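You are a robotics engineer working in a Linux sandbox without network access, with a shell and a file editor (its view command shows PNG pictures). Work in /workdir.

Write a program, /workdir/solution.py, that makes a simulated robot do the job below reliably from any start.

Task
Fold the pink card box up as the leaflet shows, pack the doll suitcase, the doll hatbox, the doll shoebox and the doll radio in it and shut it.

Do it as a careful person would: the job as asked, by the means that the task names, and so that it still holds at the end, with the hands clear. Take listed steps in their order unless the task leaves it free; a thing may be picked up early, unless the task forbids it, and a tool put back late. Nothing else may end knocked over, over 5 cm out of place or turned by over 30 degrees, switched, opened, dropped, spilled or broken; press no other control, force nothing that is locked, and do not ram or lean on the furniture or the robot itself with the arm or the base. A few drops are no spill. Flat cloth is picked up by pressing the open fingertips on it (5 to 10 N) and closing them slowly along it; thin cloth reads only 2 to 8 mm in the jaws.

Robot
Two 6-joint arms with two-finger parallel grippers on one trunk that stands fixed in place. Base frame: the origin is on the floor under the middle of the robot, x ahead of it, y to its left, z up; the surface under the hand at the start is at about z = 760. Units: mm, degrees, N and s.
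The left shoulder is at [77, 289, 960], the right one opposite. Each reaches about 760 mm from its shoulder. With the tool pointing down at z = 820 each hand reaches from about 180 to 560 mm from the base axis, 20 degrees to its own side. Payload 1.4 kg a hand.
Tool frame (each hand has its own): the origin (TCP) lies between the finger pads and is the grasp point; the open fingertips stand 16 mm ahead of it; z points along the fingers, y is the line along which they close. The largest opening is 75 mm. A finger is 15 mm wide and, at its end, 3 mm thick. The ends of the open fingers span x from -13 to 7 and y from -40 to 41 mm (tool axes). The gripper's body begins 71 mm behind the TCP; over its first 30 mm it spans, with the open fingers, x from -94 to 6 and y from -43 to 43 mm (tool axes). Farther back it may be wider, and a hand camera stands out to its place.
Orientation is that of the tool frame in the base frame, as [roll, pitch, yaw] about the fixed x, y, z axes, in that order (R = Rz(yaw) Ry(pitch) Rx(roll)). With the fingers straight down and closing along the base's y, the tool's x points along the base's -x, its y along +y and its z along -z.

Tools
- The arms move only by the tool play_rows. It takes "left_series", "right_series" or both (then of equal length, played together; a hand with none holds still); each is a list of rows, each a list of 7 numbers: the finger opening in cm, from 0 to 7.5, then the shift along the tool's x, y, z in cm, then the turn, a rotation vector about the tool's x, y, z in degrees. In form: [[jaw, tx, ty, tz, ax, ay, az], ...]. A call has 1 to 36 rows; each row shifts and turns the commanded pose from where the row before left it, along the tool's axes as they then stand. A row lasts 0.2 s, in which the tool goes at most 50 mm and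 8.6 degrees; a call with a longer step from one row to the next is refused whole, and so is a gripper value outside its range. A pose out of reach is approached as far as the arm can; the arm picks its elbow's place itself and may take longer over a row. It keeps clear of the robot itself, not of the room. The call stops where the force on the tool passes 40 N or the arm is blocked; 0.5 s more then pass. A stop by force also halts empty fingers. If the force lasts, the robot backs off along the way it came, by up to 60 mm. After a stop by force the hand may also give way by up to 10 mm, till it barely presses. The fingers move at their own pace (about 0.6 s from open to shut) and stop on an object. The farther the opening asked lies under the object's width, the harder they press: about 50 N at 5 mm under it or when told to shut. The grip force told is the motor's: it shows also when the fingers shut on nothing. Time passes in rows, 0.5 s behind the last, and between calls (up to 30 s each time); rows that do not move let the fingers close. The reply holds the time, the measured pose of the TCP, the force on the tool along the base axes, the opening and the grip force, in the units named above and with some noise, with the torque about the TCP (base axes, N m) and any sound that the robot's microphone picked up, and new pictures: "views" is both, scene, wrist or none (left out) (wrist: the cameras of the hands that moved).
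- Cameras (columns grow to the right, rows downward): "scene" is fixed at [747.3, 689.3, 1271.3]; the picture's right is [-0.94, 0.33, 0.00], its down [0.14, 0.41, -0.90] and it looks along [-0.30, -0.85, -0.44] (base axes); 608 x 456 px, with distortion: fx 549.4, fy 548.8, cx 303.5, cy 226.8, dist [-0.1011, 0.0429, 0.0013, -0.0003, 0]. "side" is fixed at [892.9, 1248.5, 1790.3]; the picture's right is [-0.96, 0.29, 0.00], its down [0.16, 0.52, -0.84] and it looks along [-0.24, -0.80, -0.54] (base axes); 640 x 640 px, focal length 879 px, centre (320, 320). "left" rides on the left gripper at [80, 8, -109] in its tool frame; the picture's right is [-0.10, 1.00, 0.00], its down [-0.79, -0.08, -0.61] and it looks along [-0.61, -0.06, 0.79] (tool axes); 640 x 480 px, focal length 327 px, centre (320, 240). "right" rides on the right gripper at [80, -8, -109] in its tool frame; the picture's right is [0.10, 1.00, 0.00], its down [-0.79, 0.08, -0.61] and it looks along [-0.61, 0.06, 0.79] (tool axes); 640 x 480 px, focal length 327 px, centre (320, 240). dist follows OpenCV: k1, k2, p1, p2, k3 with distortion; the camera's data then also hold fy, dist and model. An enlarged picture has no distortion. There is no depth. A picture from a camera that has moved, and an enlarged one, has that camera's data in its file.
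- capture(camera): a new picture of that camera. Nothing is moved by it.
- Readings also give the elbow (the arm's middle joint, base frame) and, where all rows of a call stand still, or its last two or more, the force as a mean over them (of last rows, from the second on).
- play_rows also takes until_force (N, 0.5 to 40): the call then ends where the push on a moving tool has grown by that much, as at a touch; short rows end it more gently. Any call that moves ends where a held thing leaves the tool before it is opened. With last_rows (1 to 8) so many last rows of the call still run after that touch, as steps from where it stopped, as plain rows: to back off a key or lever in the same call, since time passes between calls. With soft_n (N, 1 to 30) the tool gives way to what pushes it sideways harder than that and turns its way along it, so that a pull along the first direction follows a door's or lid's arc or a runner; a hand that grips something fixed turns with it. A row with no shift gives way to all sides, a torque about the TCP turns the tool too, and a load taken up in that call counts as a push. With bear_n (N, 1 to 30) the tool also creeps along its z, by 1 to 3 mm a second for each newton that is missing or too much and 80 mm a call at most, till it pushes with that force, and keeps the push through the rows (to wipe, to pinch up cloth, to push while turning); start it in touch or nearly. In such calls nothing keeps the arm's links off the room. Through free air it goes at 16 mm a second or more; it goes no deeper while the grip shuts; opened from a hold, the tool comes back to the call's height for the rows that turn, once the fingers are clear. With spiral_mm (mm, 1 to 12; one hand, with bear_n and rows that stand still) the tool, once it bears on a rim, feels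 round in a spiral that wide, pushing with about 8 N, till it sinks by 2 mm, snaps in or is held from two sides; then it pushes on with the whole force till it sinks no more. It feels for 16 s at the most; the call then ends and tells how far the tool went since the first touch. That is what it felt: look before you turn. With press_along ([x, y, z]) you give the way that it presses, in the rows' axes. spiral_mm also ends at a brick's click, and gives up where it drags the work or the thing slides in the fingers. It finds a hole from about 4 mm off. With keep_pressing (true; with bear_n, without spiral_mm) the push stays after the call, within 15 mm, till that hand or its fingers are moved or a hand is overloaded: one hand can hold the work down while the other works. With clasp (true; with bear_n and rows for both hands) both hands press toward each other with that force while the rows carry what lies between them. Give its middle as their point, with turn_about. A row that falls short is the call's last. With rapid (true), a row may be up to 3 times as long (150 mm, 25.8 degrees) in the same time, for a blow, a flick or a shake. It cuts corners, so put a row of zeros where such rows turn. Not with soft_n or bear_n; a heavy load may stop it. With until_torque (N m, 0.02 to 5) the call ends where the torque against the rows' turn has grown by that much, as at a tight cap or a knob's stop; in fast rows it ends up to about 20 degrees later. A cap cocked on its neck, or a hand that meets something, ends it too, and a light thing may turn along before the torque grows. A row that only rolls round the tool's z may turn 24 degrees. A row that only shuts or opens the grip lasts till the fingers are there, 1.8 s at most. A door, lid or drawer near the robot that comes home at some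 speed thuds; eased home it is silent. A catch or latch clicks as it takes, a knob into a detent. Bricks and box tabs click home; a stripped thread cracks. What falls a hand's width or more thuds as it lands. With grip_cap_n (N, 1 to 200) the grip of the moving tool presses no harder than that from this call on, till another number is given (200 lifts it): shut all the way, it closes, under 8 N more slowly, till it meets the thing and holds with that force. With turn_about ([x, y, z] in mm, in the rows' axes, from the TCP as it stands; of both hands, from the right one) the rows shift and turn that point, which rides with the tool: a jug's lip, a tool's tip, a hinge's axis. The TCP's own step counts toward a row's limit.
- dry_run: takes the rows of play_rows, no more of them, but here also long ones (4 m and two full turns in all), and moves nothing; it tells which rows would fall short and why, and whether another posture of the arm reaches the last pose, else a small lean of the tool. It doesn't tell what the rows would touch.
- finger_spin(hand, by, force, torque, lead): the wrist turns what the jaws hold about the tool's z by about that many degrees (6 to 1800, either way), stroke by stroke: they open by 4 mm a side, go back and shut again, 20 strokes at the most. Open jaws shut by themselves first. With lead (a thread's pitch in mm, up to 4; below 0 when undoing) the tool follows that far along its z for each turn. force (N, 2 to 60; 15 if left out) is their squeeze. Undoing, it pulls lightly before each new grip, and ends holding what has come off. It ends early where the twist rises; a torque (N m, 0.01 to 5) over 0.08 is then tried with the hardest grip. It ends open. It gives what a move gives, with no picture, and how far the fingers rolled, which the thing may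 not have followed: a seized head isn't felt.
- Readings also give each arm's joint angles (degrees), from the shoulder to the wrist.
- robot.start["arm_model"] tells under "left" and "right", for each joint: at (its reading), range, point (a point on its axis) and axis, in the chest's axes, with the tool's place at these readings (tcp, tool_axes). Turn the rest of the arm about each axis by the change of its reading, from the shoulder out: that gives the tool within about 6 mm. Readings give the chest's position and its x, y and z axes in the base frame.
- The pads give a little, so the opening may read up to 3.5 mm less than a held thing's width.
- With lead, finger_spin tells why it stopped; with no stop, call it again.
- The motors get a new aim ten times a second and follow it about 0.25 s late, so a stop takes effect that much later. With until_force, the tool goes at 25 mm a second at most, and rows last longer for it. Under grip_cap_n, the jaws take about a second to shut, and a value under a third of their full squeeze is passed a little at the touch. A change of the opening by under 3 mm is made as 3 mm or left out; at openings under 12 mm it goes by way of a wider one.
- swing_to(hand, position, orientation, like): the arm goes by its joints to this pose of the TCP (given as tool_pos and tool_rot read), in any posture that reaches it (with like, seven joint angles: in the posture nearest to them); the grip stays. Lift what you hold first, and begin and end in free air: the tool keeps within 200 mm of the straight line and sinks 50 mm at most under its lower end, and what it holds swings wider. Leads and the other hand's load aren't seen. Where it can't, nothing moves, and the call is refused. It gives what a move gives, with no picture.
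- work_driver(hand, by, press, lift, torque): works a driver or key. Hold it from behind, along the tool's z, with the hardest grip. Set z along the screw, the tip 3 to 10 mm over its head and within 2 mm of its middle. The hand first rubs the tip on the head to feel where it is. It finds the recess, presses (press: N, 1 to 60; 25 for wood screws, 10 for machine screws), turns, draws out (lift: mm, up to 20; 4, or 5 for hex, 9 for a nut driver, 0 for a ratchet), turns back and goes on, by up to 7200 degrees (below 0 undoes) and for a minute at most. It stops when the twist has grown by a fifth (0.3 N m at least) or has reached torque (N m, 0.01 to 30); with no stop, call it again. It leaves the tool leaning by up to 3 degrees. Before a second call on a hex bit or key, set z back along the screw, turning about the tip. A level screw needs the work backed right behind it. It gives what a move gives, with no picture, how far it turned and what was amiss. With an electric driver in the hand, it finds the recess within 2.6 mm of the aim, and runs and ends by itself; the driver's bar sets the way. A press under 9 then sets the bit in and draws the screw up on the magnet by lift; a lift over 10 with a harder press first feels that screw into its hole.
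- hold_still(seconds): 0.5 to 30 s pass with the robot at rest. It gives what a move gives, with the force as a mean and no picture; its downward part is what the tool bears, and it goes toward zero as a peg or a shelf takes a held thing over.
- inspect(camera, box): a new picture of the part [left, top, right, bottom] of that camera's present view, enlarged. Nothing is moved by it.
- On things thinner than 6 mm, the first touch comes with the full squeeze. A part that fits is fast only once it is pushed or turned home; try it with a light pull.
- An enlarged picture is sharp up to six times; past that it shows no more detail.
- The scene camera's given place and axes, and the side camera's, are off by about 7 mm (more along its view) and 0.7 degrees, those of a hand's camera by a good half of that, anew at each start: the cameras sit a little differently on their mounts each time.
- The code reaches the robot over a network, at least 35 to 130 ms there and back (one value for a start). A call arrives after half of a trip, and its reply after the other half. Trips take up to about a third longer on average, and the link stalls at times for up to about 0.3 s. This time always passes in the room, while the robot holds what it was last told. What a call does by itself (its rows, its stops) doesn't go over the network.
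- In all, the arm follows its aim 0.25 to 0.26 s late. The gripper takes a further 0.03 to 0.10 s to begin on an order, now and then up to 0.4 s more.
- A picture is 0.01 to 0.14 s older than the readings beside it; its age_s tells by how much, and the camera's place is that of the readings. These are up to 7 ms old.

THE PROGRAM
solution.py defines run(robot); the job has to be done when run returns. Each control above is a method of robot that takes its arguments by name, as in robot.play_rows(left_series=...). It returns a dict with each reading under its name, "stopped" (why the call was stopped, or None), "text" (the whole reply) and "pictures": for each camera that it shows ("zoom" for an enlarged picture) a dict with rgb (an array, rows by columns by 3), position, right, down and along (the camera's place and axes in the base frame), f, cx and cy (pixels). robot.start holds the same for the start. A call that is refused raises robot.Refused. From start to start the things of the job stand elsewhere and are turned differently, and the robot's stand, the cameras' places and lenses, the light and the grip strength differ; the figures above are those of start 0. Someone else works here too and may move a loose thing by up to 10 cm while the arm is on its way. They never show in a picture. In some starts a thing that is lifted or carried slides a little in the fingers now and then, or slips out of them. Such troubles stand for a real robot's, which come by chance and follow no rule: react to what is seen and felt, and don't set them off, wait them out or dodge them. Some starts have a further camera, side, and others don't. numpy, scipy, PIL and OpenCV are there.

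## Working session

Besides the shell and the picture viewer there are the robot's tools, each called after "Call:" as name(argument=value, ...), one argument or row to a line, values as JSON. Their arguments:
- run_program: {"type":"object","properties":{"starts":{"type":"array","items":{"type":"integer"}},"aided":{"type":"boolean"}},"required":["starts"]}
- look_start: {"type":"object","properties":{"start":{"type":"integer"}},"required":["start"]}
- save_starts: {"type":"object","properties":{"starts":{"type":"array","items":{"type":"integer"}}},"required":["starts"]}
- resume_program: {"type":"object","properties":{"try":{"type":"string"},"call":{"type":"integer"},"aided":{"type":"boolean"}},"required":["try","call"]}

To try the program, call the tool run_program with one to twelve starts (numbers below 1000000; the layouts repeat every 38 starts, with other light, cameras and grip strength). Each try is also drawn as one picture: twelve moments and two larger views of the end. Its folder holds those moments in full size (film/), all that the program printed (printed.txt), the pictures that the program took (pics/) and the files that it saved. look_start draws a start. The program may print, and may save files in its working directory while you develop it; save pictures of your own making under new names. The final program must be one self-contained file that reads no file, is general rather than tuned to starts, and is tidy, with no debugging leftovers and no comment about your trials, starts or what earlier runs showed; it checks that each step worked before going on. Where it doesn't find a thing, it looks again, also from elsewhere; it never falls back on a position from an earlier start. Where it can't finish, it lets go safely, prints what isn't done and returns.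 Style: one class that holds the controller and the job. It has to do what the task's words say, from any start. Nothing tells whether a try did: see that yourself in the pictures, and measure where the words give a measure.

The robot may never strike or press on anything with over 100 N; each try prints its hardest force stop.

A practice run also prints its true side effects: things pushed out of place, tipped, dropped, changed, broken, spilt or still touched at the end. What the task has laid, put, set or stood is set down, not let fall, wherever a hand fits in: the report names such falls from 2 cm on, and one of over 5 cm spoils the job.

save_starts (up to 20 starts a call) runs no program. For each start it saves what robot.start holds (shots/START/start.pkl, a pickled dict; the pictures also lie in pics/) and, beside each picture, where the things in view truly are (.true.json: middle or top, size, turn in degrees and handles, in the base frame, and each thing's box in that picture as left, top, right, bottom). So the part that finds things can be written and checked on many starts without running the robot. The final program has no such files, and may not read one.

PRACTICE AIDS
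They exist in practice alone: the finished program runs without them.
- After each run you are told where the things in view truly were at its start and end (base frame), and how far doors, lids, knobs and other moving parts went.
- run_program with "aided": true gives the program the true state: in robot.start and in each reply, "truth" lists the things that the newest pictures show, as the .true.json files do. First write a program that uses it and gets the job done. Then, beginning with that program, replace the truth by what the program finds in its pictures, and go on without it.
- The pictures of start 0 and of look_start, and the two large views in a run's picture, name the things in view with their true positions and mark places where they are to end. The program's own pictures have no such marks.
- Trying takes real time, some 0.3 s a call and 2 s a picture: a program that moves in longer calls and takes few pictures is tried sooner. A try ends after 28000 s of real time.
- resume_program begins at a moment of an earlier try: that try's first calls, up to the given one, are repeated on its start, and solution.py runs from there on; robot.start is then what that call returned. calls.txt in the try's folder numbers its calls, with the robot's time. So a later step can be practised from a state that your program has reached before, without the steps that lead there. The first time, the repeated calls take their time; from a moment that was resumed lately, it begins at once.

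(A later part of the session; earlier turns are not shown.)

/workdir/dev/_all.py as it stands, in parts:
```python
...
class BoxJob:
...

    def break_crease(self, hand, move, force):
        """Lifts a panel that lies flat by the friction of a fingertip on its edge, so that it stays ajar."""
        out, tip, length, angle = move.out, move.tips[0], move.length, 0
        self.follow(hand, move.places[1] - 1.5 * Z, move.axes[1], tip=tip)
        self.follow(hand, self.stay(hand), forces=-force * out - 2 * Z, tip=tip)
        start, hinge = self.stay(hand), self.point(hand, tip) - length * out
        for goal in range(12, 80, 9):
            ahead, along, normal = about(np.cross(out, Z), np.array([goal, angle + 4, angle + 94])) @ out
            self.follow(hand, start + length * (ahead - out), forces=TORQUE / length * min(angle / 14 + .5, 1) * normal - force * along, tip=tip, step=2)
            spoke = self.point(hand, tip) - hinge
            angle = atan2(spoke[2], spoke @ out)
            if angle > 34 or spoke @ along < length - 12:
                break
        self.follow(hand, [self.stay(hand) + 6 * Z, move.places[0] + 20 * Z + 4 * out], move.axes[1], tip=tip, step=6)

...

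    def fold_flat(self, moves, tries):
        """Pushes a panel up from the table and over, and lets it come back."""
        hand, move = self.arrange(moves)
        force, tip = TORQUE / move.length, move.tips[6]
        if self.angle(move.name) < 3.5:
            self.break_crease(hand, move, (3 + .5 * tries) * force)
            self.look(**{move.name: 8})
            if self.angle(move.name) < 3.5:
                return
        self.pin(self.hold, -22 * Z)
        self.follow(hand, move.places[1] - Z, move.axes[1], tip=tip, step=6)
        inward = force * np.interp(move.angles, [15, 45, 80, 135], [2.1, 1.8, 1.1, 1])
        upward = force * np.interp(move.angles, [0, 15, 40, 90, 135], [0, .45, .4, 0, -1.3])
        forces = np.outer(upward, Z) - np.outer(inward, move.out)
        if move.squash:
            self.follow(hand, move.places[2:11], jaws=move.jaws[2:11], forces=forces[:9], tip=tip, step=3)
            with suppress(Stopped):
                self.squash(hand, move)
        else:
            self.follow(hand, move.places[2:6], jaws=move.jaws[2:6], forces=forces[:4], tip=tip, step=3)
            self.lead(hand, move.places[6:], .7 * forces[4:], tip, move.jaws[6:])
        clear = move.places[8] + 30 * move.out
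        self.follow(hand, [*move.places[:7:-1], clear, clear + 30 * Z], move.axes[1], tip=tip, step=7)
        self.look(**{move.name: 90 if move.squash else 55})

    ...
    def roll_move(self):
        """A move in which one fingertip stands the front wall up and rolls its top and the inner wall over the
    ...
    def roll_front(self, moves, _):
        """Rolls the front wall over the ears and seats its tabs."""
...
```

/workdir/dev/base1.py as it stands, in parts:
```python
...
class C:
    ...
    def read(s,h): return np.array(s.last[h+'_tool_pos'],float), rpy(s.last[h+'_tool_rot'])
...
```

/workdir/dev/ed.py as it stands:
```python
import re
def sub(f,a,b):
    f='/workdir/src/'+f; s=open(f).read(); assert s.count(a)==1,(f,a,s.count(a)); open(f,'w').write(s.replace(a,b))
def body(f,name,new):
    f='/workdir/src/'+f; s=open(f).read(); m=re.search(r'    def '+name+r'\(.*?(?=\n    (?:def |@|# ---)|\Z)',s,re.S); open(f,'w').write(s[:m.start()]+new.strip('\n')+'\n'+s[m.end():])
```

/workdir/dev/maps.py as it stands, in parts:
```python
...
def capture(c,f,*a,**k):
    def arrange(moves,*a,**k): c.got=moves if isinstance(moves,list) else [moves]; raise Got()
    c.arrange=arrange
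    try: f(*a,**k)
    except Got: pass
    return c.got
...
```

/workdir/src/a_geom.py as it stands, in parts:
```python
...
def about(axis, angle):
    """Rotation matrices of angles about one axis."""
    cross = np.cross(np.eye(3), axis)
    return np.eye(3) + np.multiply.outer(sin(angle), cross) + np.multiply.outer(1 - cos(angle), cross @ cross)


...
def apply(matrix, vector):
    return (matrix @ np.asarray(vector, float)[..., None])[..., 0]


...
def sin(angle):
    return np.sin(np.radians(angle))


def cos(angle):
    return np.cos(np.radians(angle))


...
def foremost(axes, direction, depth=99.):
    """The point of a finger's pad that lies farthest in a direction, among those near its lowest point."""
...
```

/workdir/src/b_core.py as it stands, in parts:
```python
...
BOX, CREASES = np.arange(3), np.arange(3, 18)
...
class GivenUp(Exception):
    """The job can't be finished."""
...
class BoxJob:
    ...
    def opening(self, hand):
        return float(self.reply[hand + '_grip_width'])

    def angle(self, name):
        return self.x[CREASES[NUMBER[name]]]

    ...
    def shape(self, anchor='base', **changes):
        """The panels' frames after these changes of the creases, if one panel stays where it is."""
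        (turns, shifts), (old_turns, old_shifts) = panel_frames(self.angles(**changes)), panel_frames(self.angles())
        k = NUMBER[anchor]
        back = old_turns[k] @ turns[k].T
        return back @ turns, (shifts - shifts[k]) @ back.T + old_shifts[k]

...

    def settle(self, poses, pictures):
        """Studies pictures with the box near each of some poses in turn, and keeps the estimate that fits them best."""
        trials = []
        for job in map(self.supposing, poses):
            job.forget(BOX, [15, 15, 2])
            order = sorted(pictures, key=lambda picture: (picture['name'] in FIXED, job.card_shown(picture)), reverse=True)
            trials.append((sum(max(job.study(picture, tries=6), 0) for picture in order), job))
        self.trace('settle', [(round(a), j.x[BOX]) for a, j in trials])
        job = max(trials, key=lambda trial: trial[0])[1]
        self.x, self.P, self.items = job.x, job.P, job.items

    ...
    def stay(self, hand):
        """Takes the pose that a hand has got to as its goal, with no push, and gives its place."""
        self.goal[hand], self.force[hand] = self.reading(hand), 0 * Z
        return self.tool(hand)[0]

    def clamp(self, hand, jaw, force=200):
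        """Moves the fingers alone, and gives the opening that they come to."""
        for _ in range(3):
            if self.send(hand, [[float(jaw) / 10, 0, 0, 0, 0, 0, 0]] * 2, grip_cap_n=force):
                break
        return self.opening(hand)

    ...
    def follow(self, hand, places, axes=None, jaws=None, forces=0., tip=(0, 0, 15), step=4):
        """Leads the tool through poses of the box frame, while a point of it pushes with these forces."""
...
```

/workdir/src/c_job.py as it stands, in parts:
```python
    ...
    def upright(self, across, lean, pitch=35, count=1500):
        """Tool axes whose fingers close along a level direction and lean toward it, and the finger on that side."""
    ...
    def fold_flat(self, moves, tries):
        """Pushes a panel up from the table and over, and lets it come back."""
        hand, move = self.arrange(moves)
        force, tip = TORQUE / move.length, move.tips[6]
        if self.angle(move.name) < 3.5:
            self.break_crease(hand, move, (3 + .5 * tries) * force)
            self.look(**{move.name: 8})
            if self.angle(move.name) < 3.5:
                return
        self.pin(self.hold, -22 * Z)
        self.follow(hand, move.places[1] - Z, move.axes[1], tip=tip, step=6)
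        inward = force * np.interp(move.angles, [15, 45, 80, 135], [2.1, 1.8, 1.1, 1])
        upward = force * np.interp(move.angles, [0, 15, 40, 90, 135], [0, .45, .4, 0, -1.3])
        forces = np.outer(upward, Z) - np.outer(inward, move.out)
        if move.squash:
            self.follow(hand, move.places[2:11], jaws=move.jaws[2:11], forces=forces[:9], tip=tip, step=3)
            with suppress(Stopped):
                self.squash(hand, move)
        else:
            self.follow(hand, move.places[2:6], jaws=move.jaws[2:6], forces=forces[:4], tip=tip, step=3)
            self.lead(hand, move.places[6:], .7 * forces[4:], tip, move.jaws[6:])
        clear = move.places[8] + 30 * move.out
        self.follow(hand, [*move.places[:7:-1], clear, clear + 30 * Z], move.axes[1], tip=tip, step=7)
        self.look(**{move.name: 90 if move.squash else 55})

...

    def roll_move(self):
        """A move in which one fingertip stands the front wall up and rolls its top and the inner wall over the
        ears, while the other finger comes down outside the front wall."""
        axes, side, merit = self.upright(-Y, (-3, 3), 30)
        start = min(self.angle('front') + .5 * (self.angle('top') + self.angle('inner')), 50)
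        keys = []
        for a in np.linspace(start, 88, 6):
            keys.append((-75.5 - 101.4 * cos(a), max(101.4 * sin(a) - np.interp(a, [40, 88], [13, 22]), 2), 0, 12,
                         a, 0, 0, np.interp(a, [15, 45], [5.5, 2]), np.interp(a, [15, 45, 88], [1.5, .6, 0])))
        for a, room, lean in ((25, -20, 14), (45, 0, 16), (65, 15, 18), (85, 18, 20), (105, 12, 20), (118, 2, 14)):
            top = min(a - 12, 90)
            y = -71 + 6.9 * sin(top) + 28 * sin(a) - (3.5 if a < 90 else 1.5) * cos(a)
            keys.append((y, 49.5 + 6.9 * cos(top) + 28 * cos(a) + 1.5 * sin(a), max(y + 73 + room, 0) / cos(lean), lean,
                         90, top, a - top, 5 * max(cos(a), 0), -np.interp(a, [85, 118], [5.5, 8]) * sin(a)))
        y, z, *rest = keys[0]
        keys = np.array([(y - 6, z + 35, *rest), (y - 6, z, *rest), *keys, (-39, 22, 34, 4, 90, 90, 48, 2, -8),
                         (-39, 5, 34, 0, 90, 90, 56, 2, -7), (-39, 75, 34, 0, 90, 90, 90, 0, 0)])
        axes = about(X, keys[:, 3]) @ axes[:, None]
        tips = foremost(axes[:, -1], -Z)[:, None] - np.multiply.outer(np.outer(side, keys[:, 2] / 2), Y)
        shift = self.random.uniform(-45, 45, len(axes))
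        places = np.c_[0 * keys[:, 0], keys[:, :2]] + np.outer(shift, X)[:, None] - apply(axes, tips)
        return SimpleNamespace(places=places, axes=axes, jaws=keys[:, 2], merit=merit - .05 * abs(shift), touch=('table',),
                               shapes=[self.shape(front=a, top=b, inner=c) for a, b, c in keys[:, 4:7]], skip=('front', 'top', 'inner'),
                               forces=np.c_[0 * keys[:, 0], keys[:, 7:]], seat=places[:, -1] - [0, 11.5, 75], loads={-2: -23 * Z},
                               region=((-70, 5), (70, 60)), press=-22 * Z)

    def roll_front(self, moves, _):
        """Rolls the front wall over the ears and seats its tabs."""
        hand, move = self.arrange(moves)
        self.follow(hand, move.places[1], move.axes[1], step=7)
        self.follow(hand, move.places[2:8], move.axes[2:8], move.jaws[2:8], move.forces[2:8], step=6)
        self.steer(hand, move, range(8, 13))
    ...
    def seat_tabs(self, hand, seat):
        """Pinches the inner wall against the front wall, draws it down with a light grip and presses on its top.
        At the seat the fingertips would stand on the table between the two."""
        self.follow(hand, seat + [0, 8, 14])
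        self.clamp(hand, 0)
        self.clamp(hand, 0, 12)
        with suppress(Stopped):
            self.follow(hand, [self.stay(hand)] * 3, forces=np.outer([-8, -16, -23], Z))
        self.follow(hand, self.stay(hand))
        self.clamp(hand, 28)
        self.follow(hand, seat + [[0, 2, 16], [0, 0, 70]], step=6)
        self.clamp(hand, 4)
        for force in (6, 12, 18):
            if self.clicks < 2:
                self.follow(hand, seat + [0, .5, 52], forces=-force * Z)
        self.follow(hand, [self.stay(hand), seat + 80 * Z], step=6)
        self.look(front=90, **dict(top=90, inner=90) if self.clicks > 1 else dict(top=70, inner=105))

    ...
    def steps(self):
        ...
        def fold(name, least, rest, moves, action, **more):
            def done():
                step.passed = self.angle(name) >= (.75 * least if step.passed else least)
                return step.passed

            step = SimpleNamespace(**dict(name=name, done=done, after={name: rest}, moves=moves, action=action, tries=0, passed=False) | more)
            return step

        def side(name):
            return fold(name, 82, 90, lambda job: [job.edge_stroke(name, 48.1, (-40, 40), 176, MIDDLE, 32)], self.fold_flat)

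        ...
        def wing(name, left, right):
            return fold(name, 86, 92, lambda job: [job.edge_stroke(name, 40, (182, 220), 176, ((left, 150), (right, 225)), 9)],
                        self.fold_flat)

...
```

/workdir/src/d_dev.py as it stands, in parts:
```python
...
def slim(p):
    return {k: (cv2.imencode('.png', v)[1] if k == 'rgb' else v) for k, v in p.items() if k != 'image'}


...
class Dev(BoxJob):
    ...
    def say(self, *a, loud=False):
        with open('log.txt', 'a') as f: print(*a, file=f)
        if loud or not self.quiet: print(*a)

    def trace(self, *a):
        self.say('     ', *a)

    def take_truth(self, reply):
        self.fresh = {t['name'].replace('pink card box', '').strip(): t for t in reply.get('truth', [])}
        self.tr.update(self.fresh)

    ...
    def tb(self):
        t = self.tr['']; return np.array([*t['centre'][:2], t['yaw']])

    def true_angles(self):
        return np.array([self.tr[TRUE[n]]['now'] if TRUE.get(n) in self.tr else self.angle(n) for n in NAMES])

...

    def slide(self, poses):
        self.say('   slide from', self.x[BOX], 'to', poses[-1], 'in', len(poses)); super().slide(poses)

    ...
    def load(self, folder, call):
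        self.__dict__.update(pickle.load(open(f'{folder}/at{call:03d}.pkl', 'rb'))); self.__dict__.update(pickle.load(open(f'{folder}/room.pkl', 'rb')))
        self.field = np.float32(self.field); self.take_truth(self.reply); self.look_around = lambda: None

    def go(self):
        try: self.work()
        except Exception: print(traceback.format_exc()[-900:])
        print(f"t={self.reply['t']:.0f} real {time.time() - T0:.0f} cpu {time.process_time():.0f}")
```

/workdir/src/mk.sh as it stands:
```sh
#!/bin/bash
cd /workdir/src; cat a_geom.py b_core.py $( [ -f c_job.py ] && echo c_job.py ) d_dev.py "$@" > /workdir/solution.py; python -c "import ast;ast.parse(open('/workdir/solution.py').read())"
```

Call:
resume_program(
  try="064_start34",
  call=267,
  aided=true,
)

```text
start 34: the program ran to its end; ended at 557 s after 51 calls; force stops 0; side effects: gift is still touched; gift front is still touched; gift inner is still touched; picture: runs/067_start34/film.png
truly, at the start (base frame, mm): pink card box middle [370.0, -38.0, 761.0], turned -139.0 degrees; doll suitcase middle [594.0, 218.0, 773.0], turned -151.0 degrees; pink card box inside top [371.0, -39.0, 763.0], turned -139.0 degrees; doll hatbox middle [512.0, 175.0, 773.0], turned -155.0 degrees; doll shoebox middle [631.0, 140.0, 773.0], turned -162.0 degrees; doll radio middle [547.0, 101.0, 772.0], turned -149.0 degrees; pink card box right side middle [279.0, -118.0, 761.0], turned to 0.0 degrees (shut 90.0, open 0.0); pink card box right back ear middle [342.0, -189.0, 761.0], turned to 0.0 degrees (shut 90.0, open 0.0); pink card box right front ear middle [215.0, -44.0, 761.0], turned to -0.0 degrees (shut 90.0, open 0.0); pink card box left front ear middle [396.0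, 115.0, 761.0], turned to -0.0 degrees (shut 90.0, open 0.0); pink card box back wall middle [433.0, -110.0, 761.0], turned to -0.0 degrees (shut 90.0, open 0.0); pink card box front wall middle [306.0, 34.0, 761.0], turned to -0.0 degrees (shut 90.0, open 0.0); pink card box inner wall middle [270.0, 75.0, 761.0], turned to -0.0 degrees (shut 90.0, open 0.0); pink card box wall top middle [288.0, 55.0, 761.0], turned to -0.0 degrees (shut 90.0, open 0.0); pink card box right lid wing middle [412.0, -253.0, 761.0], turned to 0.0 degrees (shut 90.0, open 0.0); pink card box lid middle [493.0, -178.0, 761.0], turned to -0.0 degrees (shut 90.0, open 0.0)
truly, at the end (base frame, mm): pink card box middle [370.0, -97.0, 761.0], turned -135.0 degrees; doll suitcase middle [594.0, 218.0, 773.0], turned -151.0 degrees; pink card box inside top [372.0, -98.0, 763.0], turned -135.0 degrees; doll hatbox middle [512.0, 175.0, 773.0], turned -155.0 degrees; doll shoebox middle [631.0, 140.0, 773.0], turned -162.0 degrees; doll radio middle [547.0, 101.0, 772.0], turned -149.0 degrees; pink card box front wall middle [320.0, -46.0, 786.0], turned to 90.0 degrees (shut 90.0, open 0.0); pink card box inner wall middle [325.0, -50.0, 788.0], turned to 110.0 degrees (shut 90.0, open 0.0); pink card box wall top middle [323.0, -48.0, 811.0], turned to 70.2 degrees (shut 90.0, open 0.0); pink card box back wall middle [438.0, -165.0, 761.0], turned to 0.0 degrees (shut 90.0, open 0.0); pink card box right back ear middle [368.0, -193.0, 785.0], turned to 92.4 degrees (shut 90.0, open 0.0); pink card box left front ear middle [370.0, -1.0, 785.0], turned to 89.6 degrees (shut 90.0, open 0.0); pink card box left back ear middle [467.0, -96.0, 785.0], turned to 93.6 degrees (shut 90.0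, open 0.0); pink card box right side middle [302.0, -164.0, 786.0], turned to 90.3 degrees (shut 90.0, open 0.0); pink card box left side middle [439.0, -29.0, 786.0], turned to 90.4 degrees (shut 90.0, open 0.0); pink card box lid middle [501.0, -230.0, 762.0], turned to -0.0 degrees (shut 90.0, open 0.0)
truly, parts that move: pink card box right side turns from 90 (shut) to 0 (open) degrees: 0 at the start, 0 to 159.2 on the way, 90.3 at the end; pink card box right back ear turns from 90 (shut) to 0 (open) degrees: 0 at the start, -64 to 172 on the way, 92.4 at the end; pink card box right front ear turns from 90 (shut) to 0 (open) degrees: -0 at the start, -72.8 to 162.7 on the way, 89.6 at the end; pink card box left front ear turns from 90 (shut) to 0 (open) degrees: -0 at the start, -78.9 to 172 on the way, 89.6 at the end; pink card box back wall turns from 90 (shut) to 0 (open) degrees: -0 at the start, -1 to 8.8 on the way, 0 at the end; pink card box front wall turns from 90 (shut) to 0 (open) degrees: -0 at the start, -0 to 91.5 on the way, 90 at the end; pink card box inner wall turns from 90 (shut) to 0 (open) degrees: -0 at the start, -0 to 110.3 on the way, 110 at the end; pink card box wall top turns from 90 (shut) to 0 (open) degrees: -0 at the start, -0 to 97.8 on the way, 70.2 at the end
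   share 1.1070578963614213
291 l steer tip [  9.8 -68.8  58. ] err [-3.4 -3.9 -1.8] F [ 0.  -2.5  5. ] w 48.8 top=45 sideR=80 earR=98 earL=115 t=539/857
      share 1.0963698847099304
293 l steer tip [ 10.4 -69.8  46.2] err [-2.8 -5.7  0.2] F [-0.7 -2.   8.7] w 58.0 top=57 inner=19 sideR=83 earR=99 earL=112 t=540/859
      share 1.12255026288326
295 l steer tip [ 12.  -65.3  40.1] err [-1.2 -4.3  4.8] F [-0.3 -4.5 11.7] w 51.0 top=65 inner=29 sideR=85 earL=104 t=541/861
      share 1.2556531377559639
297 l roll_front tip [  9.8 -55.6   5.7] err [-3.4  0.4  0. ] F [-1.  -1.7  5.1] w 33.0 top=98 inner=52 sideR=90 sideL=90 earR=92 earL=92 t=544/865
299 l seat_tabs tip [ 11.  -55.7   8.9] err [-2.2  3.9 -5.7] F [ 0.8  4.  -2.6] w 33.0 earR=90 t=546/868
300 clamp 43.9 tip [ 10.8 -66.6   7.8] err [-2.4 -7.1 -6.8] F [-0.1  1.5  0.1] w 8.5 front=90 top=70 inner=110 earR=90 earL=90 t=547/871
301 clamp 44.4 tip [ 10.8 -66.6   7.8] err [-2.4 -7.1 -6.8] F [0.4 1.8 0.4] w 8.5  t=548/874
302 clamp 44.2 tip [ 10.8 -66.6   7.8] err [-2.4 -7.1 -6.8] F [-0.4  2.   0. ] w 8.5  t=550/876
   look 27 box off [ 1.6 -1.2  0.1] 
308 l seat_tabs tip [ 10.8 -66.6   8.4] err [-0.1  1.   0.5] F [ 0.7  1.8 -2.1] w 8.5  t=551/883
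308 up tip [ 10.8 -66.6   8.4] err [-0.1  1.   0.5] F [ 0.7  1.8 -2.1] w 8.5  t=551/883
310 l seat_tabs tip [  9.9 -68.6   5. ] err [-0.9 -2.  -3.4] F [0.4 1.8 6.2] w 8.5  t=553/887
310 down tip [  9.9 -68.6   5. ] err [-0.9 -2.  -3.4] F [0.4 1.8 6.2] w 8.5  t=553/887
312 l seat_tabs tip [  9.3 -70.3   3. ] err [-0.7 -1.8 -2. ] F [ 0.6  1.3 12.5] w 8.5  t=554/892
312 down tip [  9.3 -70.3   3. ] err [-0.7 -1.8 -2. ] F [ 0.6  1.3 12.5] w 8.5  t=554/892
314 l seat_tabs tip [  8.9 -71.4   1.5] err [-0.3 -1.1 -1.5] F [ 1.1  0.9 20.6] w 8.5  t=556/898
314 down tip [  8.9 -71.4   1.5] err [-0.3 -1.1 -1.5] F [ 1.1  0.9 20.6] w 8.5  t=556/898
   look 28 box off [ 1.7 -0.8 -1. ]
```

```bash
cd /workdir/src; cat > e22.py <<'EOF'


def run(robot):
    c = Dev(robot); c.load('/workdir/runs/064_start34', 267)
    def seat_tabs(hand, seat):
        c.follow(hand, seat + [0, 8, 14]); c.say('=====')
        def cl(j, f):
            c.clamp(hand, j, f); c.take_truth(c.robot.capture(camera='scene'))
            c.say(f'clamp {j} {f}: w', c.opening(hand), 'F', c.reply[hand + '_finger_force'], c.true_angles()[[1, 2, 3]], c.clicks)
        cl(0, 200); c.follow(hand, c.stay(hand))
        cl(0, 12); cl(0, 200); cl(6, 200); cl(9, 200); cl(0, 200); cl(0, 20); cl(0, 200); cl(0, 7); cl(0, 200); cl(13, 200); cl(0, 200); cl(26, 200)
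        raise GivenUp('x')
    c.seat_tabs = seat_tabs
    try: c.roll_front([c.roll_move()], 0)
    except GivenUp: pass
    print(open('log.txt').read().split('=====')[1])
EOF
./mk.sh e22.py
```

```text
(no output)
```

Call:
resume_program(
  try="064_start34",
  call=267,
  aided=true,
)

```text
start 34: the program ran to its end; ended at 565 s after 60 calls; force stops 0; side effects: gift is still touched; picture: runs/068_start34/film.png
truly, at the start (base frame, mm): pink card box middle [370.0, -38.0, 761.0], turned -139.0 degrees; doll suitcase middle [594.0, 218.0, 773.0], turned -151.0 degrees; pink card box inside top [371.0, -39.0, 763.0], turned -139.0 degrees; doll hatbox middle [512.0, 175.0, 773.0], turned -155.0 degrees; doll shoebox middle [631.0, 140.0, 773.0], turned -162.0 degrees; doll radio middle [547.0, 101.0, 772.0], turned -149.0 degrees; pink card box right side middle [279.0, -118.0, 761.0], turned to 0.0 degrees (shut 90.0, open 0.0); pink card box right back ear middle [342.0, -189.0, 761.0], turned to 0.0 degrees (shut 90.0, open 0.0); pink card box right front ear middle [215.0, -44.0, 761.0], turned to -0.0 degrees (shut 90.0, open 0.0); pink card box left front ear middle [396.0, 115.0, 761.0], turned to -0.0 degrees (shut 90.0, open 0.0); pink card box back wall middle [433.0, -110.0, 761.0], turned to -0.0 degrees (shut 90.0, open 0.0); pink card box front wall middle [306.0, 34.0, 761.0], turned to -0.0 degrees (shut 90.0, open 0.0); pink card box inner wall middle [270.0, 75.0, 761.0], turned to -0.0 degrees (shut 90.0, open 0.0); pink card box wall top middle [288.0, 55.0, 761.0], turned to -0.0 degrees (shut 90.0, open 0.0); pink card box right lid wing middle [412.0, -253.0, 761.0], turned to 0.0 degrees (shut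 90.0, open 0.0); pink card box lid middle [493.0, -178.0, 761.0], turned to -0.0 degrees (shut 90.0, open 0.0)
truly, at the end (base frame, mm): pink card box middle [370.0, -96.0, 761.0], turned -135.0 degrees; doll suitcase middle [594.0, 218.0, 773.0], turned -151.0 degrees; pink card box inside top [371.0, -98.0, 763.0], turned -135.0 degrees; doll hatbox middle [512.0, 175.0, 773.0], turned -155.0 degrees; doll shoebox middle [631.0, 140.0, 773.0], turned -162.0 degrees; doll radio middle [547.0, 101.0, 772.0], turned -149.0 degrees; pink card box front wall middle [320.0, -45.0, 786.0], turned to 89.8 degrees (shut 90.0, open 0.0); pink card box inner wall middle [325.0, -50.0, 788.0], turned to 108.5 degrees (shut 90.0, open 0.0); pink card box wall top middle [322.0, -48.0, 811.0], turned to 69.7 degrees (shut 90.0, open 0.0); pink card box back wall middle [437.0, -165.0, 761.0], turned to 0.0 degrees (shut 90.0, open 0.0); pink card box right back ear middle [368.0, -193.0, 785.0], turned to 92.4 degrees (shut 90.0, open 0.0); pink card box right front ear middle [274.0, -95.0, 785.0], turned to 89.6 degrees (shut 90.0, open 0.0); pink card box left front ear middle [370.0, -1.0, 785.0], turned to 89.6 degrees (shut 90.0, open 0.0); pink card box left back ear middle [466.0, -95.0, 785.0], turned to 93.5 degrees (shut 90.0, open 0.0); pink card box right side middle [301.0, -164.0, 786.0], turned to 90.4 degrees (shut 90.0, open 0.0); pink card box left side middle [439.0, -29.0, 786.0], turned to 90.4 degrees (shut 90.0, open 0.0)
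truly, parts that move: pink card box right side turns from 90 (shut) to 0 (open) degrees: 0 at the start, 0 to 90.4 on the way, 90.4 at the end; pink card box right back ear turns from 90 (shut) to 0 (open) degrees: 0 at the start, 0 to 92.4 on the way, 92.4 at the end; pink card box right front ear turns from 90 (shut) to 0 (open) degrees: -0 at the start, -0 to 99 on the way, 89.6 at the end; pink card box left front ear turns from 90 (shut) to 0 (open) degrees: -0 at the start, -0 to 114.9 on the way, 89.6 at the end; pink card box back wall turns from 90 (shut) to 0 (open) degrees: -0 at the start, -0.1 to 1.4 on the way, 0 at the end; pink card box front wall turns from 90 (shut) to 0 (open) degrees: -0 at the start, -0 to 91.5 on the way, 89.8 at the end; pink card box inner wall turns from 90 (shut) to 0 (open) degrees: -0 at the start, -0 to 109.9 on the way, 108.5 at the end; pink card box wall top turns from 90 (shut) to 0 (open) degrees: -0 at the start, -0 to 97.7 on the way, 69.7 at the end

clamp 0 200: w 8.5 F 54.8 [ 89.9  70.4 109.8] 0
303 l seat_tabs tip [ 11.4 -66.8   6.1] err [-0.7  0.1 -2.5] F [ 0.1  1.3 -3.7] w 8.5 top=71 inner=109 earL=90 t=548/87
clamp 0 12: w 9.0 F 14.3 [ 89.9  71.6 108.5] 0
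clamp 0 200: w 8.5 F 55.0 [ 89.9  71.8 108.4] 0
clamp 6 200: w 8.8 F 29.2 [ 89.9  71.9 108.3] 0
clamp 9 200: w 8.8 F 22.7 [ 90.   70.2 109.9] 0
clamp 0 200: w 8.2 F 54.9 [ 90.   70.4 109.8] 0
clamp 0 20: w 8.8 F 24.6 [ 90.   70.4 109.7] 0
clamp 0 200: w 8.2 F 55.3 [ 90.   70.4 109.8] 0
clamp 0 7: w 9.0 F 9.7 [ 90.   70.4 109.6] 0
clamp 0 200: w 8.2 F 55.3 [ 90.   70.4 109.8] 0
clamp 13 200: w 13.2 F 0.0 [ 89.8  69.7 108.5] 0
clamp 0 200: w 8.2 F 55.1 [ 90.   70.3 109.9] 0
clamp 26 200: w 26.2 F 0.1 [ 89.8  69.7 108.5] 0
```

```bash
cd /workdir/dev; cat > p3.py <<'EOF'
from ed import *
body('c_job.py','roll_move','''
    def roll_move(self):
        """A move in which one fingertip stands the front wall up and rolls its top and the inner wall over the
        ears, while the other finger comes down outside the front wall. A wall that has been rolled before is
        stood up by the outer finger. A key holds the inner fingertip's y and z, the opening, the lean, three creases
        and the force along y and z."""
        axes, side, merit = self.upright(-Y, (-3, 3), 30)
        keys, curl = [], self.angle('top') + self.angle('inner')
        for a in np.linspace(min(self.angle('front') + .5 * curl * (curl < 50), 50), 88, 6):
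            place = (-75.5 - 101.4 * cos(a), max(101.4 * sin(a) - np.interp(a, [40, 88], [13, 22]), 2), 0) if curl < 50 else \\
                (-1 - 52 * cos(a), max(48 * sin(a) - 7, 2) + 15.6, 75)
            keys.append((*place, 12, a, 0, 0, np.interp(a, [15, 45], [5.5, 2]) + 3 * (curl >= 50), np.interp(a, [15, 45, 88], [1.5, .6, 0])))
        for a, room, lean, jaw in ((25, -20, 14, 66), (45, 0, 16, 56), (65, 15, 18, 46), (85, 18, 20, 37), (105, 12, 20, 0), (118, 2, 14, 0)):
            top = min(a - 12, 90)
            y = -71 + 6.9 * sin(top) + 28 * sin(a) - (3.5 if a < 90 else 1.5) * cos(a)
            keys.append((y, 49.5 + 6.9 * cos(top) + 28 * cos(a) + 1.5 * sin(a), max(y + 73 + room, 0) / cos(lean), lean,
                         90, top, a - top, 5 * max(cos(a), 0), -np.interp(a, [85, 118], [5.5, 8]) * sin(a)))
            if curl >= 50 and a < 110:
                keys[-1] = (-73 + jaw * cos(lean), 57, jaw, lean, 90, 0, 0, 4, 0) if jaw else (-39, 47, 36, 18, 90, 0, 0, 3, -2)
        y, z, *rest = keys[0]
        keys = np.array([(y - 6, z + 35, *rest), (y - 6, z, *rest), *keys, (-39, 22, 34, 4, 90, 90, 48, 2, -8),
                         (-39, 5, 34, 0, 90, 90, 56, 2, -7), (-39, 75, 34, 0, 90, 90, 90, 0, 0)])
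        axes = about(X, keys[:, 3]) @ axes[:, None]
        tips = foremost(axes[:, -1], -Z)[:, None] - np.multiply.outer(np.outer(side, keys[:, 2] / 2), Y)
        shift = self.random.uniform(-45, 45, len(axes))
        places = np.c_[0 * keys[:, 0], keys[:, :2]] + np.outer(shift, X)[:, None] - apply(axes, tips)
        return SimpleNamespace(places=places, axes=axes, jaws=keys[:, 2], merit=merit - .05 * abs(shift), touch=('table',),
                               shapes=[self.shape(front=a, top=b, inner=c) for a, b, c in keys[:, 4:7]], skip=('front', 'top', 'inner'),
                               forces=np.c_[0 * keys[:, 0], keys[:, 7:]], seat=places[:, -1] - [0, 11.5, 75], loads={-2: -23 * Z},
                               region=((-70, 25), (70, 60)) if curl >= 50 else ((-70, 5), (70, 60)), press=-22 * Z)
''')
sub('c_job.py','''        self.follow(hand, seat + [0, 8, 14])
        self.clamp(hand, 0)
        self.clamp(hand, 0, 12)
''','''        for height in (14, 8, 18, 12):
            self.follow(hand, seat + [0, 8, height])
            self.trace('pinch', self.clamp(hand, 0))
            if self.opening(hand) < 11.3:
                break
            self.clamp(hand, 30)
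        self.clamp(hand, 0)
        self.clamp(hand, 0, 12)
''')
sub('d_dev.py','''    def slide(self, poses):''','''    def settle(self, poses, pictures):
        if self.record: pickle.dump(dict(x=self.x, P=self.P, poses=poses, pics=[slim(p) for p in pictures], white=self.white, tb=self.tb() if '' in self.tr else None), open('survey.pkl', 'wb'))
        super().settle(poses, pictures)
        if '' in self.tr: self.say('   settled off', (self.x[BOX] - self.tb() + 180) % 360 - 180)

    def slide(self, poses):''')
EOF
python p3.py; cd ../src; cat > e22.py <<'EOF'


def run(robot):
    c = Dev(robot); c.load('/workdir/runs/064_start34', 300)
    c.go()
EOF
./mk.sh e22.py
```

```text
(no output)
```

Call:
resume_program(
  try="064_start34",
  call=300,
  aided=true,
)

```text
start 34: the program ran to its end; ended at 1057 s after 409 calls; force stops 0; side effects: none; picture: runs/069_start34/film.png
truly, at the start (base frame, mm): pink card box middle [370.0, -38.0, 761.0], turned -139.0 degrees; doll suitcase middle [594.0, 218.0, 773.0], turned -151.0 degrees; pink card box inside top [371.0, -39.0, 763.0], turned -139.0 degrees; doll hatbox middle [512.0, 175.0, 773.0], turned -155.0 degrees; doll shoebox middle [631.0, 140.0, 773.0], turned -162.0 degrees; doll radio middle [547.0, 101.0, 772.0], turned -149.0 degrees; pink card box right side middle [279.0, -118.0, 761.0], turned to 0.0 degrees (shut 90.0, open 0.0); pink card box right back ear middle [342.0, -189.0, 761.0], turned to 0.0 degrees (shut 90.0, open 0.0); pink card box right front ear middle [215.0, -44.0, 761.0], turned to -0.0 degrees (shut 90.0, open 0.0); pink card box left front ear middle [396.0, 115.0, 761.0], turned to -0.0 degrees (shut 90.0, open 0.0); pink card box back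 wall middle [433.0, -110.0, 761.0], turned to -0.0 degrees (shut 90.0, open 0.0); pink card box front wall middle [306.0, 34.0, 761.0], turned to -0.0 degrees (shut 90.0, open 0.0); pink card box inner wall middle [270.0, 75.0, 761.0], turned to -0.0 degrees (shut 90.0, open 0.0); pink card box wall top middle [288.0, 55.0, 761.0], turned to -0.0 degrees (shut 90.0, open 0.0); pink card box right lid wing middle [412.0, -253.0, 761.0], turned to 0.0 degrees (shut 90.0, open 0.0); pink card box lid middle [493.0, -178.0, 761.0], turned to -0.0 degrees (shut 90.0, open 0.0)
truly, at the end (base frame, mm): pink card box middle [342.0, 39.0, 762.0], turned -165.0 degrees; doll suitcase middle [594.0, 218.0, 773.0], turned -151.0 degrees; pink card box inside top [342.0, 37.0, 763.0], turned -165.0 degrees; doll hatbox middle [512.0, 175.0, 773.0], turned -155.0 degrees; doll shoebox middle [631.0, 140.0, 773.0], turned -162.0 degrees; doll radio middle [547.0, 101.0, 772.0], turned -149.0 degrees; red dress doll right leg middle [345.0, -404.0, 858.0], turned to 66.0 degrees (shut 0.0, open 90.0); red dress doll head middle [359.0, -458.0, 870.0], turned to 0.3 degrees (shut 0.0, open 50.0); red dress doll middle [355.0, -438.0, 858.0], turned -141.0 degrees; toy swing middle [353.0, -424.0, 865.0], turned -125.0 degrees; red dress doll left leg middle [349.0, -403.0, 837.0], turned to 25.0 degrees (shut 0.0, open 90.0); swing seat middle [351.0, -413.0, 829.0], turned to 5.1 degrees (shut 0.0, open 45.0); pink card box right lid wing middle [300.0, -167.0, 780.0], turned to 87.7 degrees (shut 90.0, open 0.0); pink card box wall top middle [324.0, 105.0, 810.0], turned to 80.3 degrees (shut 90.0, open 0.0); pink card box lid flap middle [409.0, -217.0, 777.0], turned to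 52.4 degrees (shut 90.0, open 0.0); doll shoe middle [143.0, -466.0, 773.0], turned -135.0 degrees
truly, parts that move: pink card box right side turns from 90 (shut) to 0 (open) degrees: 0 at the start, 0 to 90.5 on the way, 90 at the end; pink card box right back ear turns from 90 (shut) to 0 (open) degrees: 0 at the start, 0 to 92.4 on the way, 92.1 at the end; pink card box right front ear turns from 90 (shut) to 0 (open) degrees: -0 at the start, -0 to 99 on the way, 89.6 at the end; pink card box left front ear turns from 90 (shut) to 0 (open) degrees: -0 at the start, -0 to 115.2 on the way, 89.6 at the end; pink card box back wall turns from 90 (shut) to 0 (open) degrees: -0 at the start, -1.2 to 4.4 on the way, -0 at the end; pink card box front wall turns from 90 (shut) to 0 (open) degrees: -0 at the start, -0 to 91.5 on the way, 89.5 at the end; pink card box inner wall turns from 90 (shut) to 0 (open) degrees: -0 at the start, -0 to 109.8 on the way, 98.7 at the end; pink card box wall top turns from 90 (shut) to 0 (open) degrees: -0 at the start, -0 to 97.3 on the way, 80.3 at the end
the wingL did not come right
not done: wingL, back, suitcase, hatbox, shoebox, radio, lid
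t=1057 real 1031 cpu 40
```

```bash
cd /workdir/dev; python lg.py 069; grep -v "!!\|share\|ADVANCE" /workdir/runs/069_start34/log.txt | sed 's/  */ /g; s/ t=.*//; s/break_crease/bc/; s/fold_flat/ff/' | awk '/STEP wingL/{n++} n>=1' | grep -n "" | sed -n '1,26p' | cut -c1-120
```

```text
069_start34 inner@300=101 tabs@347 >7@376 wingL@396=83 wingR@448=88 flap@502=52 wingL@564=77 >10@594 wingL@622=77 >10@648 wingL@672=77 t 1043
1: STEP wingL
2: STEP wingR
3: STEP flap
4: STEP wingL
5: STEP wingR
6: STEP flap
7: STEP wingL
8: STEP wingR
9: STEP flap
10: slide from [ 379.1 -105.5 224.4] to [339.1 48.6 554.4] in 7
11: chose left q [46.1 43.6 86.8 46.6 85.4 92.8] lean 1 at [ -2.1 -71.8 36. ] hold None 1s
12: look 32 box off [ 1.3 -0.7 -0.5] 
13:386 l take tip [ -3.2 -72.9 21. ] err [-1.3 -1.3 0. ] F [-0. -2.2 1.5] w 36.0
14:389 l slide tip [-118.3 -201.7 20.6] err [-1.7 -2.4 -0.4] F [ 0.4 -1.6 -1. ] w 8.5 box [ 336. 54. -166.]
15:392 l let_go tip [ -3.8 -74.2 67. ] err [-1.1 -2.4 1. ] F [ 0.4 0.7 -1.2] w 35.5
16: look 33 box off [ 0.2 -0.3 -0.1] 
17: STEP wingL
18: chose right q [16.3 61.4 60.3 64.9 83.8 90.7] lean 8 at [-108.5 198.8 18.6] hold (array([ 28.2, 171.2, 18.4]), 21) 1
19: look 34 box off [ 0. -1.1 0.1] 
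20:406 l pin tip [ 30.5 164.9 -6.7] err [ 2.3 -12. -8.7] F [ 4.1 2.3 25. ] w 0.0
21:408 r bc tip [-137.5 205.9 3.5] err [-0.5 4. 5. ] F [-0.1 -0.2 0.5] w 59.8
22:410 r bc tip [-125.2 206.2 1.8] err [12.3 0.4 -1.7] F [-14.9 -1.4 -0.1] w 61.0
23:412 r bc tip [-123.5 205.2 14.6] err [ 0.8 -1. 4.6] F [-14.5 -0.9 -0.5] w 61.0 wingL=19
24:414 r bc tip [-122.1 205.7 17.5] err [ 0.4 -0.5 1.4] F [-15.3 -1.3 0.3] w 61.0 wingL=23
25:416 r bc tip [-119.9 205.7 21.4] err [-0. -0.5 -0.4] F [-13.2 -1.7 1.5] w 61.0 wingL=30
26:418 r bc tip [-103.3 206.5 36. ] err [13. 0.3 9. ] F [-11.1 0.3 8.5] w 60.5 wingL=63
```

```bash
cd /workdir/dev; grep -v "!!\|share\|ADVANCE\|STEP\|look\| bc \|break_crease" /workdir/runs/069_start34/log.txt | sed 's/  */ /g; s/ t=.*//; s/fold_flat/ff/' | awk '/^ ?4[2-4][0-9] |^ ?5[6-9][0-9] /' | cut -c1-120; python lg.py 069 34 300 376 | grep "pinch\|seat_tabs\|click" | cut -c1-110
```

```text
426 l pin tip [ 31.4 167.1 -4.2] err [ 3.3 -9.8 -6.2] F [-0.1 0.4 21.4] w 0.0
428 r ff tip [-131.6 207.4 4.8] err [-0.9 5.5 5.3] F [-0.2 -0.7 0.4] w 59.8
430 r ff tip [-86.9 209.8 18.5] err [ 0.6 7.9 -8.1] F [-5.8 -0.4 0.5] w 31.0 wingL=119
432 r squash tip [-72.6 212.8 14.2] err [ 3.5 3.1 -7.8] F [-4.4 -0.4 3.3] w 31.0 wingL=143
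434 r squash tip [-72.1 212.8 12.5] err [-1.9 0.1 -3.2] F [-4. -1.6 4.2] w 30.8 wingL=149
436 r squash tip [-70.8 212.9 10.1] err [-1.6 0. -4. ] F [-3.5 -1.6 5.4] w 30.5 wingL=157
438 r squash tip [-69.7 212.9 7.9] err [-1.8 -0. -3.4] F [-1.7 -0.6 6. ] w 30.8 wingL=164
440 r squash tip [-69.4 212.9 6. ] err [-2.4 0. -2.7] F [-4.7 -0.6 8.4] w 30.5 wingL=172
442 r squash tip [-69.8 212.9 5.9] err [-3.3 -0. -0.6] F [-3.7 -0.6 10.9] w 30.5
444 r ff tip [-132.4 206.9 61.5] err [-0.3 5. 1.7] F [-1.6 0.4 -0.4] w 30.5 wingL=83
560 r ff tip [ -0.3 295.6 62.3] err [1.5 2.3 2.4] F [ 1. 0.4 -0.6] w 29.8 flap=52
566 l unpin tip [ 18. 135.8 33.7] err [-1.3 -2. -1.3] F [-0.1 -0.7 -1.4] w 0.0
580 l pin tip [ 20.3 177.1 -8.5] err [ 3.2 -13.4 -10.5] F [ 4. 2.5 25.5] w 0.0
582 l pin tip [ 22.4 178.8 -6.5] err [ 5.3 -11.8 -8.5] F [-0.7 0.4 19.8] w 0.0
584 r ff tip [-127.7 204.2 4.6] err [-0.5 4. 4.7] F [-0.3 0.6 0.9] w 59.8
586 r ff tip [-41.3 206.9 11.7] err [ 42.7 6.6 -15.2] F [-0.8 0.3 -1. ] w 30.2 wingL=100
588 r squash tip [-39.4 212.5 3.9] err [27.2 5.6 -2.9] F [-0.7 -0.1 8.6] w 30.0 wingL=96
590 r ff tip [-128.2 205.5 59.9] err [ 0.5 5.3 -0.1] F [ 0.4 -0.5 -0.9] w 30.2 wingL=77
596 l unpin tip [ 15.7 189.9 32.9] err [-1.1 -0.3 -2.1] F [ 0.2 -0.1 -1. ] w 0.0
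324 l seat_tabs tip [13 -56 5] err [-4 3 -9] F [1 5 -4] w 34
 pinch 8
329 l seat_tabs tip [10 -71 -2] err [-3 -4 -7] F [2 1 21] w 9 front=90 top=72 inner=108
331 l seat_tabs tip [12 -68 3] err [2 3 5] F [0 -2 0] w 9
334 l seat_tabs tip [15 -70 68] err [-2 -1 -2] F [0 1 -1] w 28 top=75 inner=104
337 l seat_tabs tip [13 -75 50] err [-4 -7 -2] F [0 1 8] w 4 top=76 inner=102
339 l seat_tabs tip [12 -76 49] err [-5 -8 -3] F [0 2 12] w 4
341 l seat_tabs tip [12 -78 46] err [-6 -10 -6] F [0 1 17] w 4 top=78 inner=101
343 l seat_tabs tip [18 -68 82] err [1 0 2] F [-1 -1 -1] w 4
359 r seat_tabs tip [-10 -55 18] err [0 4 3] F [-1 0 0] w 36
 pinch 8
 !! 364 ['heard: click, click']
364 r seat_tabs tip [-9 -55 13] err [0 1 -2] F [0 0 20] w 9 top=80 inner=100 box [378 -106 -136]
366 r seat_tabs tip [-9 -55 14] err [0 0 1] F [-4 0 0] w 9
369 r seat_tabs tip [-11 -65 72] err [0 3 2] F [-1 1 -1] w 28 inner=99
372 r seat_tabs tip [-10 -65 81] err [0 2 1] F [0 -1 -1] w 4
```

```bash
cd /workdir; grep -h -o "wing[LR]=[0-9]*" runs/0[3-6]*/printed.txt | tail -40 | tr '\n' ' '; grep -l wingL= runs/*/printed.txt | tr '\n' ' '; grep -v "!!\|share\|ADVANCE\|STEP\|look\| bc \|break_crease" /workdir/runs/069_start34/log.txt | sed 's/  */ /g; s/ t=.*//; s/fold_flat/ff/' | awk '/^ ?4[89][0-9] /' | cut -c1-120
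```

```text
wingL=4 wingL=12 wingL=0 wingL=3 wingL=6 wingL=10 wingL=14 wingL=17 wingL=21 wingL=27 wingL=8 wingL=2 wingL=7 wingL=14 wingL=17 wingL=20 wingL=27 wingL=37 wingL=104 wingL=48 wingL=8 wingL=172 wingL=93 wingR=4 wingR=172 wingR=95 wingR=95 wingL=93 wingR=95 wingL=93 wingR=95 wingL=93 wingR=95 wingL=93 wingL=91 wingL=93 wingR=95 wingL=93 runs/048_start25/printed.txt runs/049_start25/printed.txt runs/050_start25/printed.txt runs/051_start25/printed.txt runs/052_start25/printed.txt runs/053_start25/printed.txt runs/054_start25/printed.txt runs/055_start25/printed.txt 480 l pin tip [-28.4 163.1 -4.3] err [-2.2 -8.5 -6.3] F [ 1.7 -0.7 21.7] w 0.0
482 r ff tip [132.1 215.4 1.7] err [1.4 0.5 1.8] F [1. 1.3 6.7] w 60.5
484 r ff tip [ 77.4 216.4 26. ] err [-9.9 1.5 -0.2] F [ 4.8 -1.7 1.5] w 30.5 wingR=131
486 r squash tip [ 64.3 217.2 22.4] err [-10.4 0.7 1.4] F [ 2.5 -1.6 3.1] w 30.5 wingR=144
488 r squash tip [ 61.8 216.9 17. ] err [-9.5 -0.3 -0.2] F [ 0.3 -3.1 1.9] w 30.5 wingR=154
490 r squash tip [ 60.4 216.6 13.2] err [-8.5 -0.3 -0.1] F [ 0.1 -0.4 4. ] w 30.2 wingR=162
492 r squash tip [ 59.3 216.6 9.3] err [-8.3 -0. -1.3] F [ 1.4 -1.1 2.2] w 30.2 wingR=169
494 r squash tip [ 58.5 216.5 8. ] err [-8.2 -0. 0.5] F [1.5 1.2 6. ] w 30.2 wingR=172
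496 r squash tip [ 59.2 217.1 7.2] err [-7.3 0.6 0.8] F [ 0.6 -0.7 9. ] w 30.2
498 r ff tip [131.5 215.4 61.6] err [-0.5 0.4 2.3] F [ 0.3 -0.1 -1.1] w 30.2 wingR=88
```

```bash
cd /workdir/dev; tail -1 ../runs/069_start34/calls.txt; head -2 ../runs/069_start34/calls.txt; cat > p4.py <<'EOF'
from ed import *
sub('c_job.py',"fold(name, 82, 90,","fold(name, 76, 90,")
sub('c_job.py',"fold(name, 86, 92,","fold(name, 75, 90,")
sub('c_job.py','''        forces = np.outer(upward, Z) - np.outer(inward, move.out)
''','''        forces, rest = np.outer(upward, Z) - np.outer(inward, move.out), self.angle(move.name)
        if rest > 30:
            forces *= np.clip((move.angles - rest) / (.6 * rest + 30), .1, 1)[:, None]
''')
EOF
python p4.py; cd ../src; cat > e22.py <<'EOF'


def run(robot):
    c = Dev(robot); c.load('/workdir/runs/069_start34', 594)
    c.go()
EOF
./mk.sh e22.py; ls ../runs/069_start34/*.pkl | grep -v look | xargs -n1 basename | tr '\n' ' '
```

```text
709 1056.9 s play_rows
1 3.3 s play_rows
2 5.9 s play_rows
at300.pkl at347.pkl at376.pkl at396.pkl at448.pkl at502.pkl at564.pkl at594.pkl at622.pkl at648.pkl at672.pkl at696.pkl room.pkl 
```

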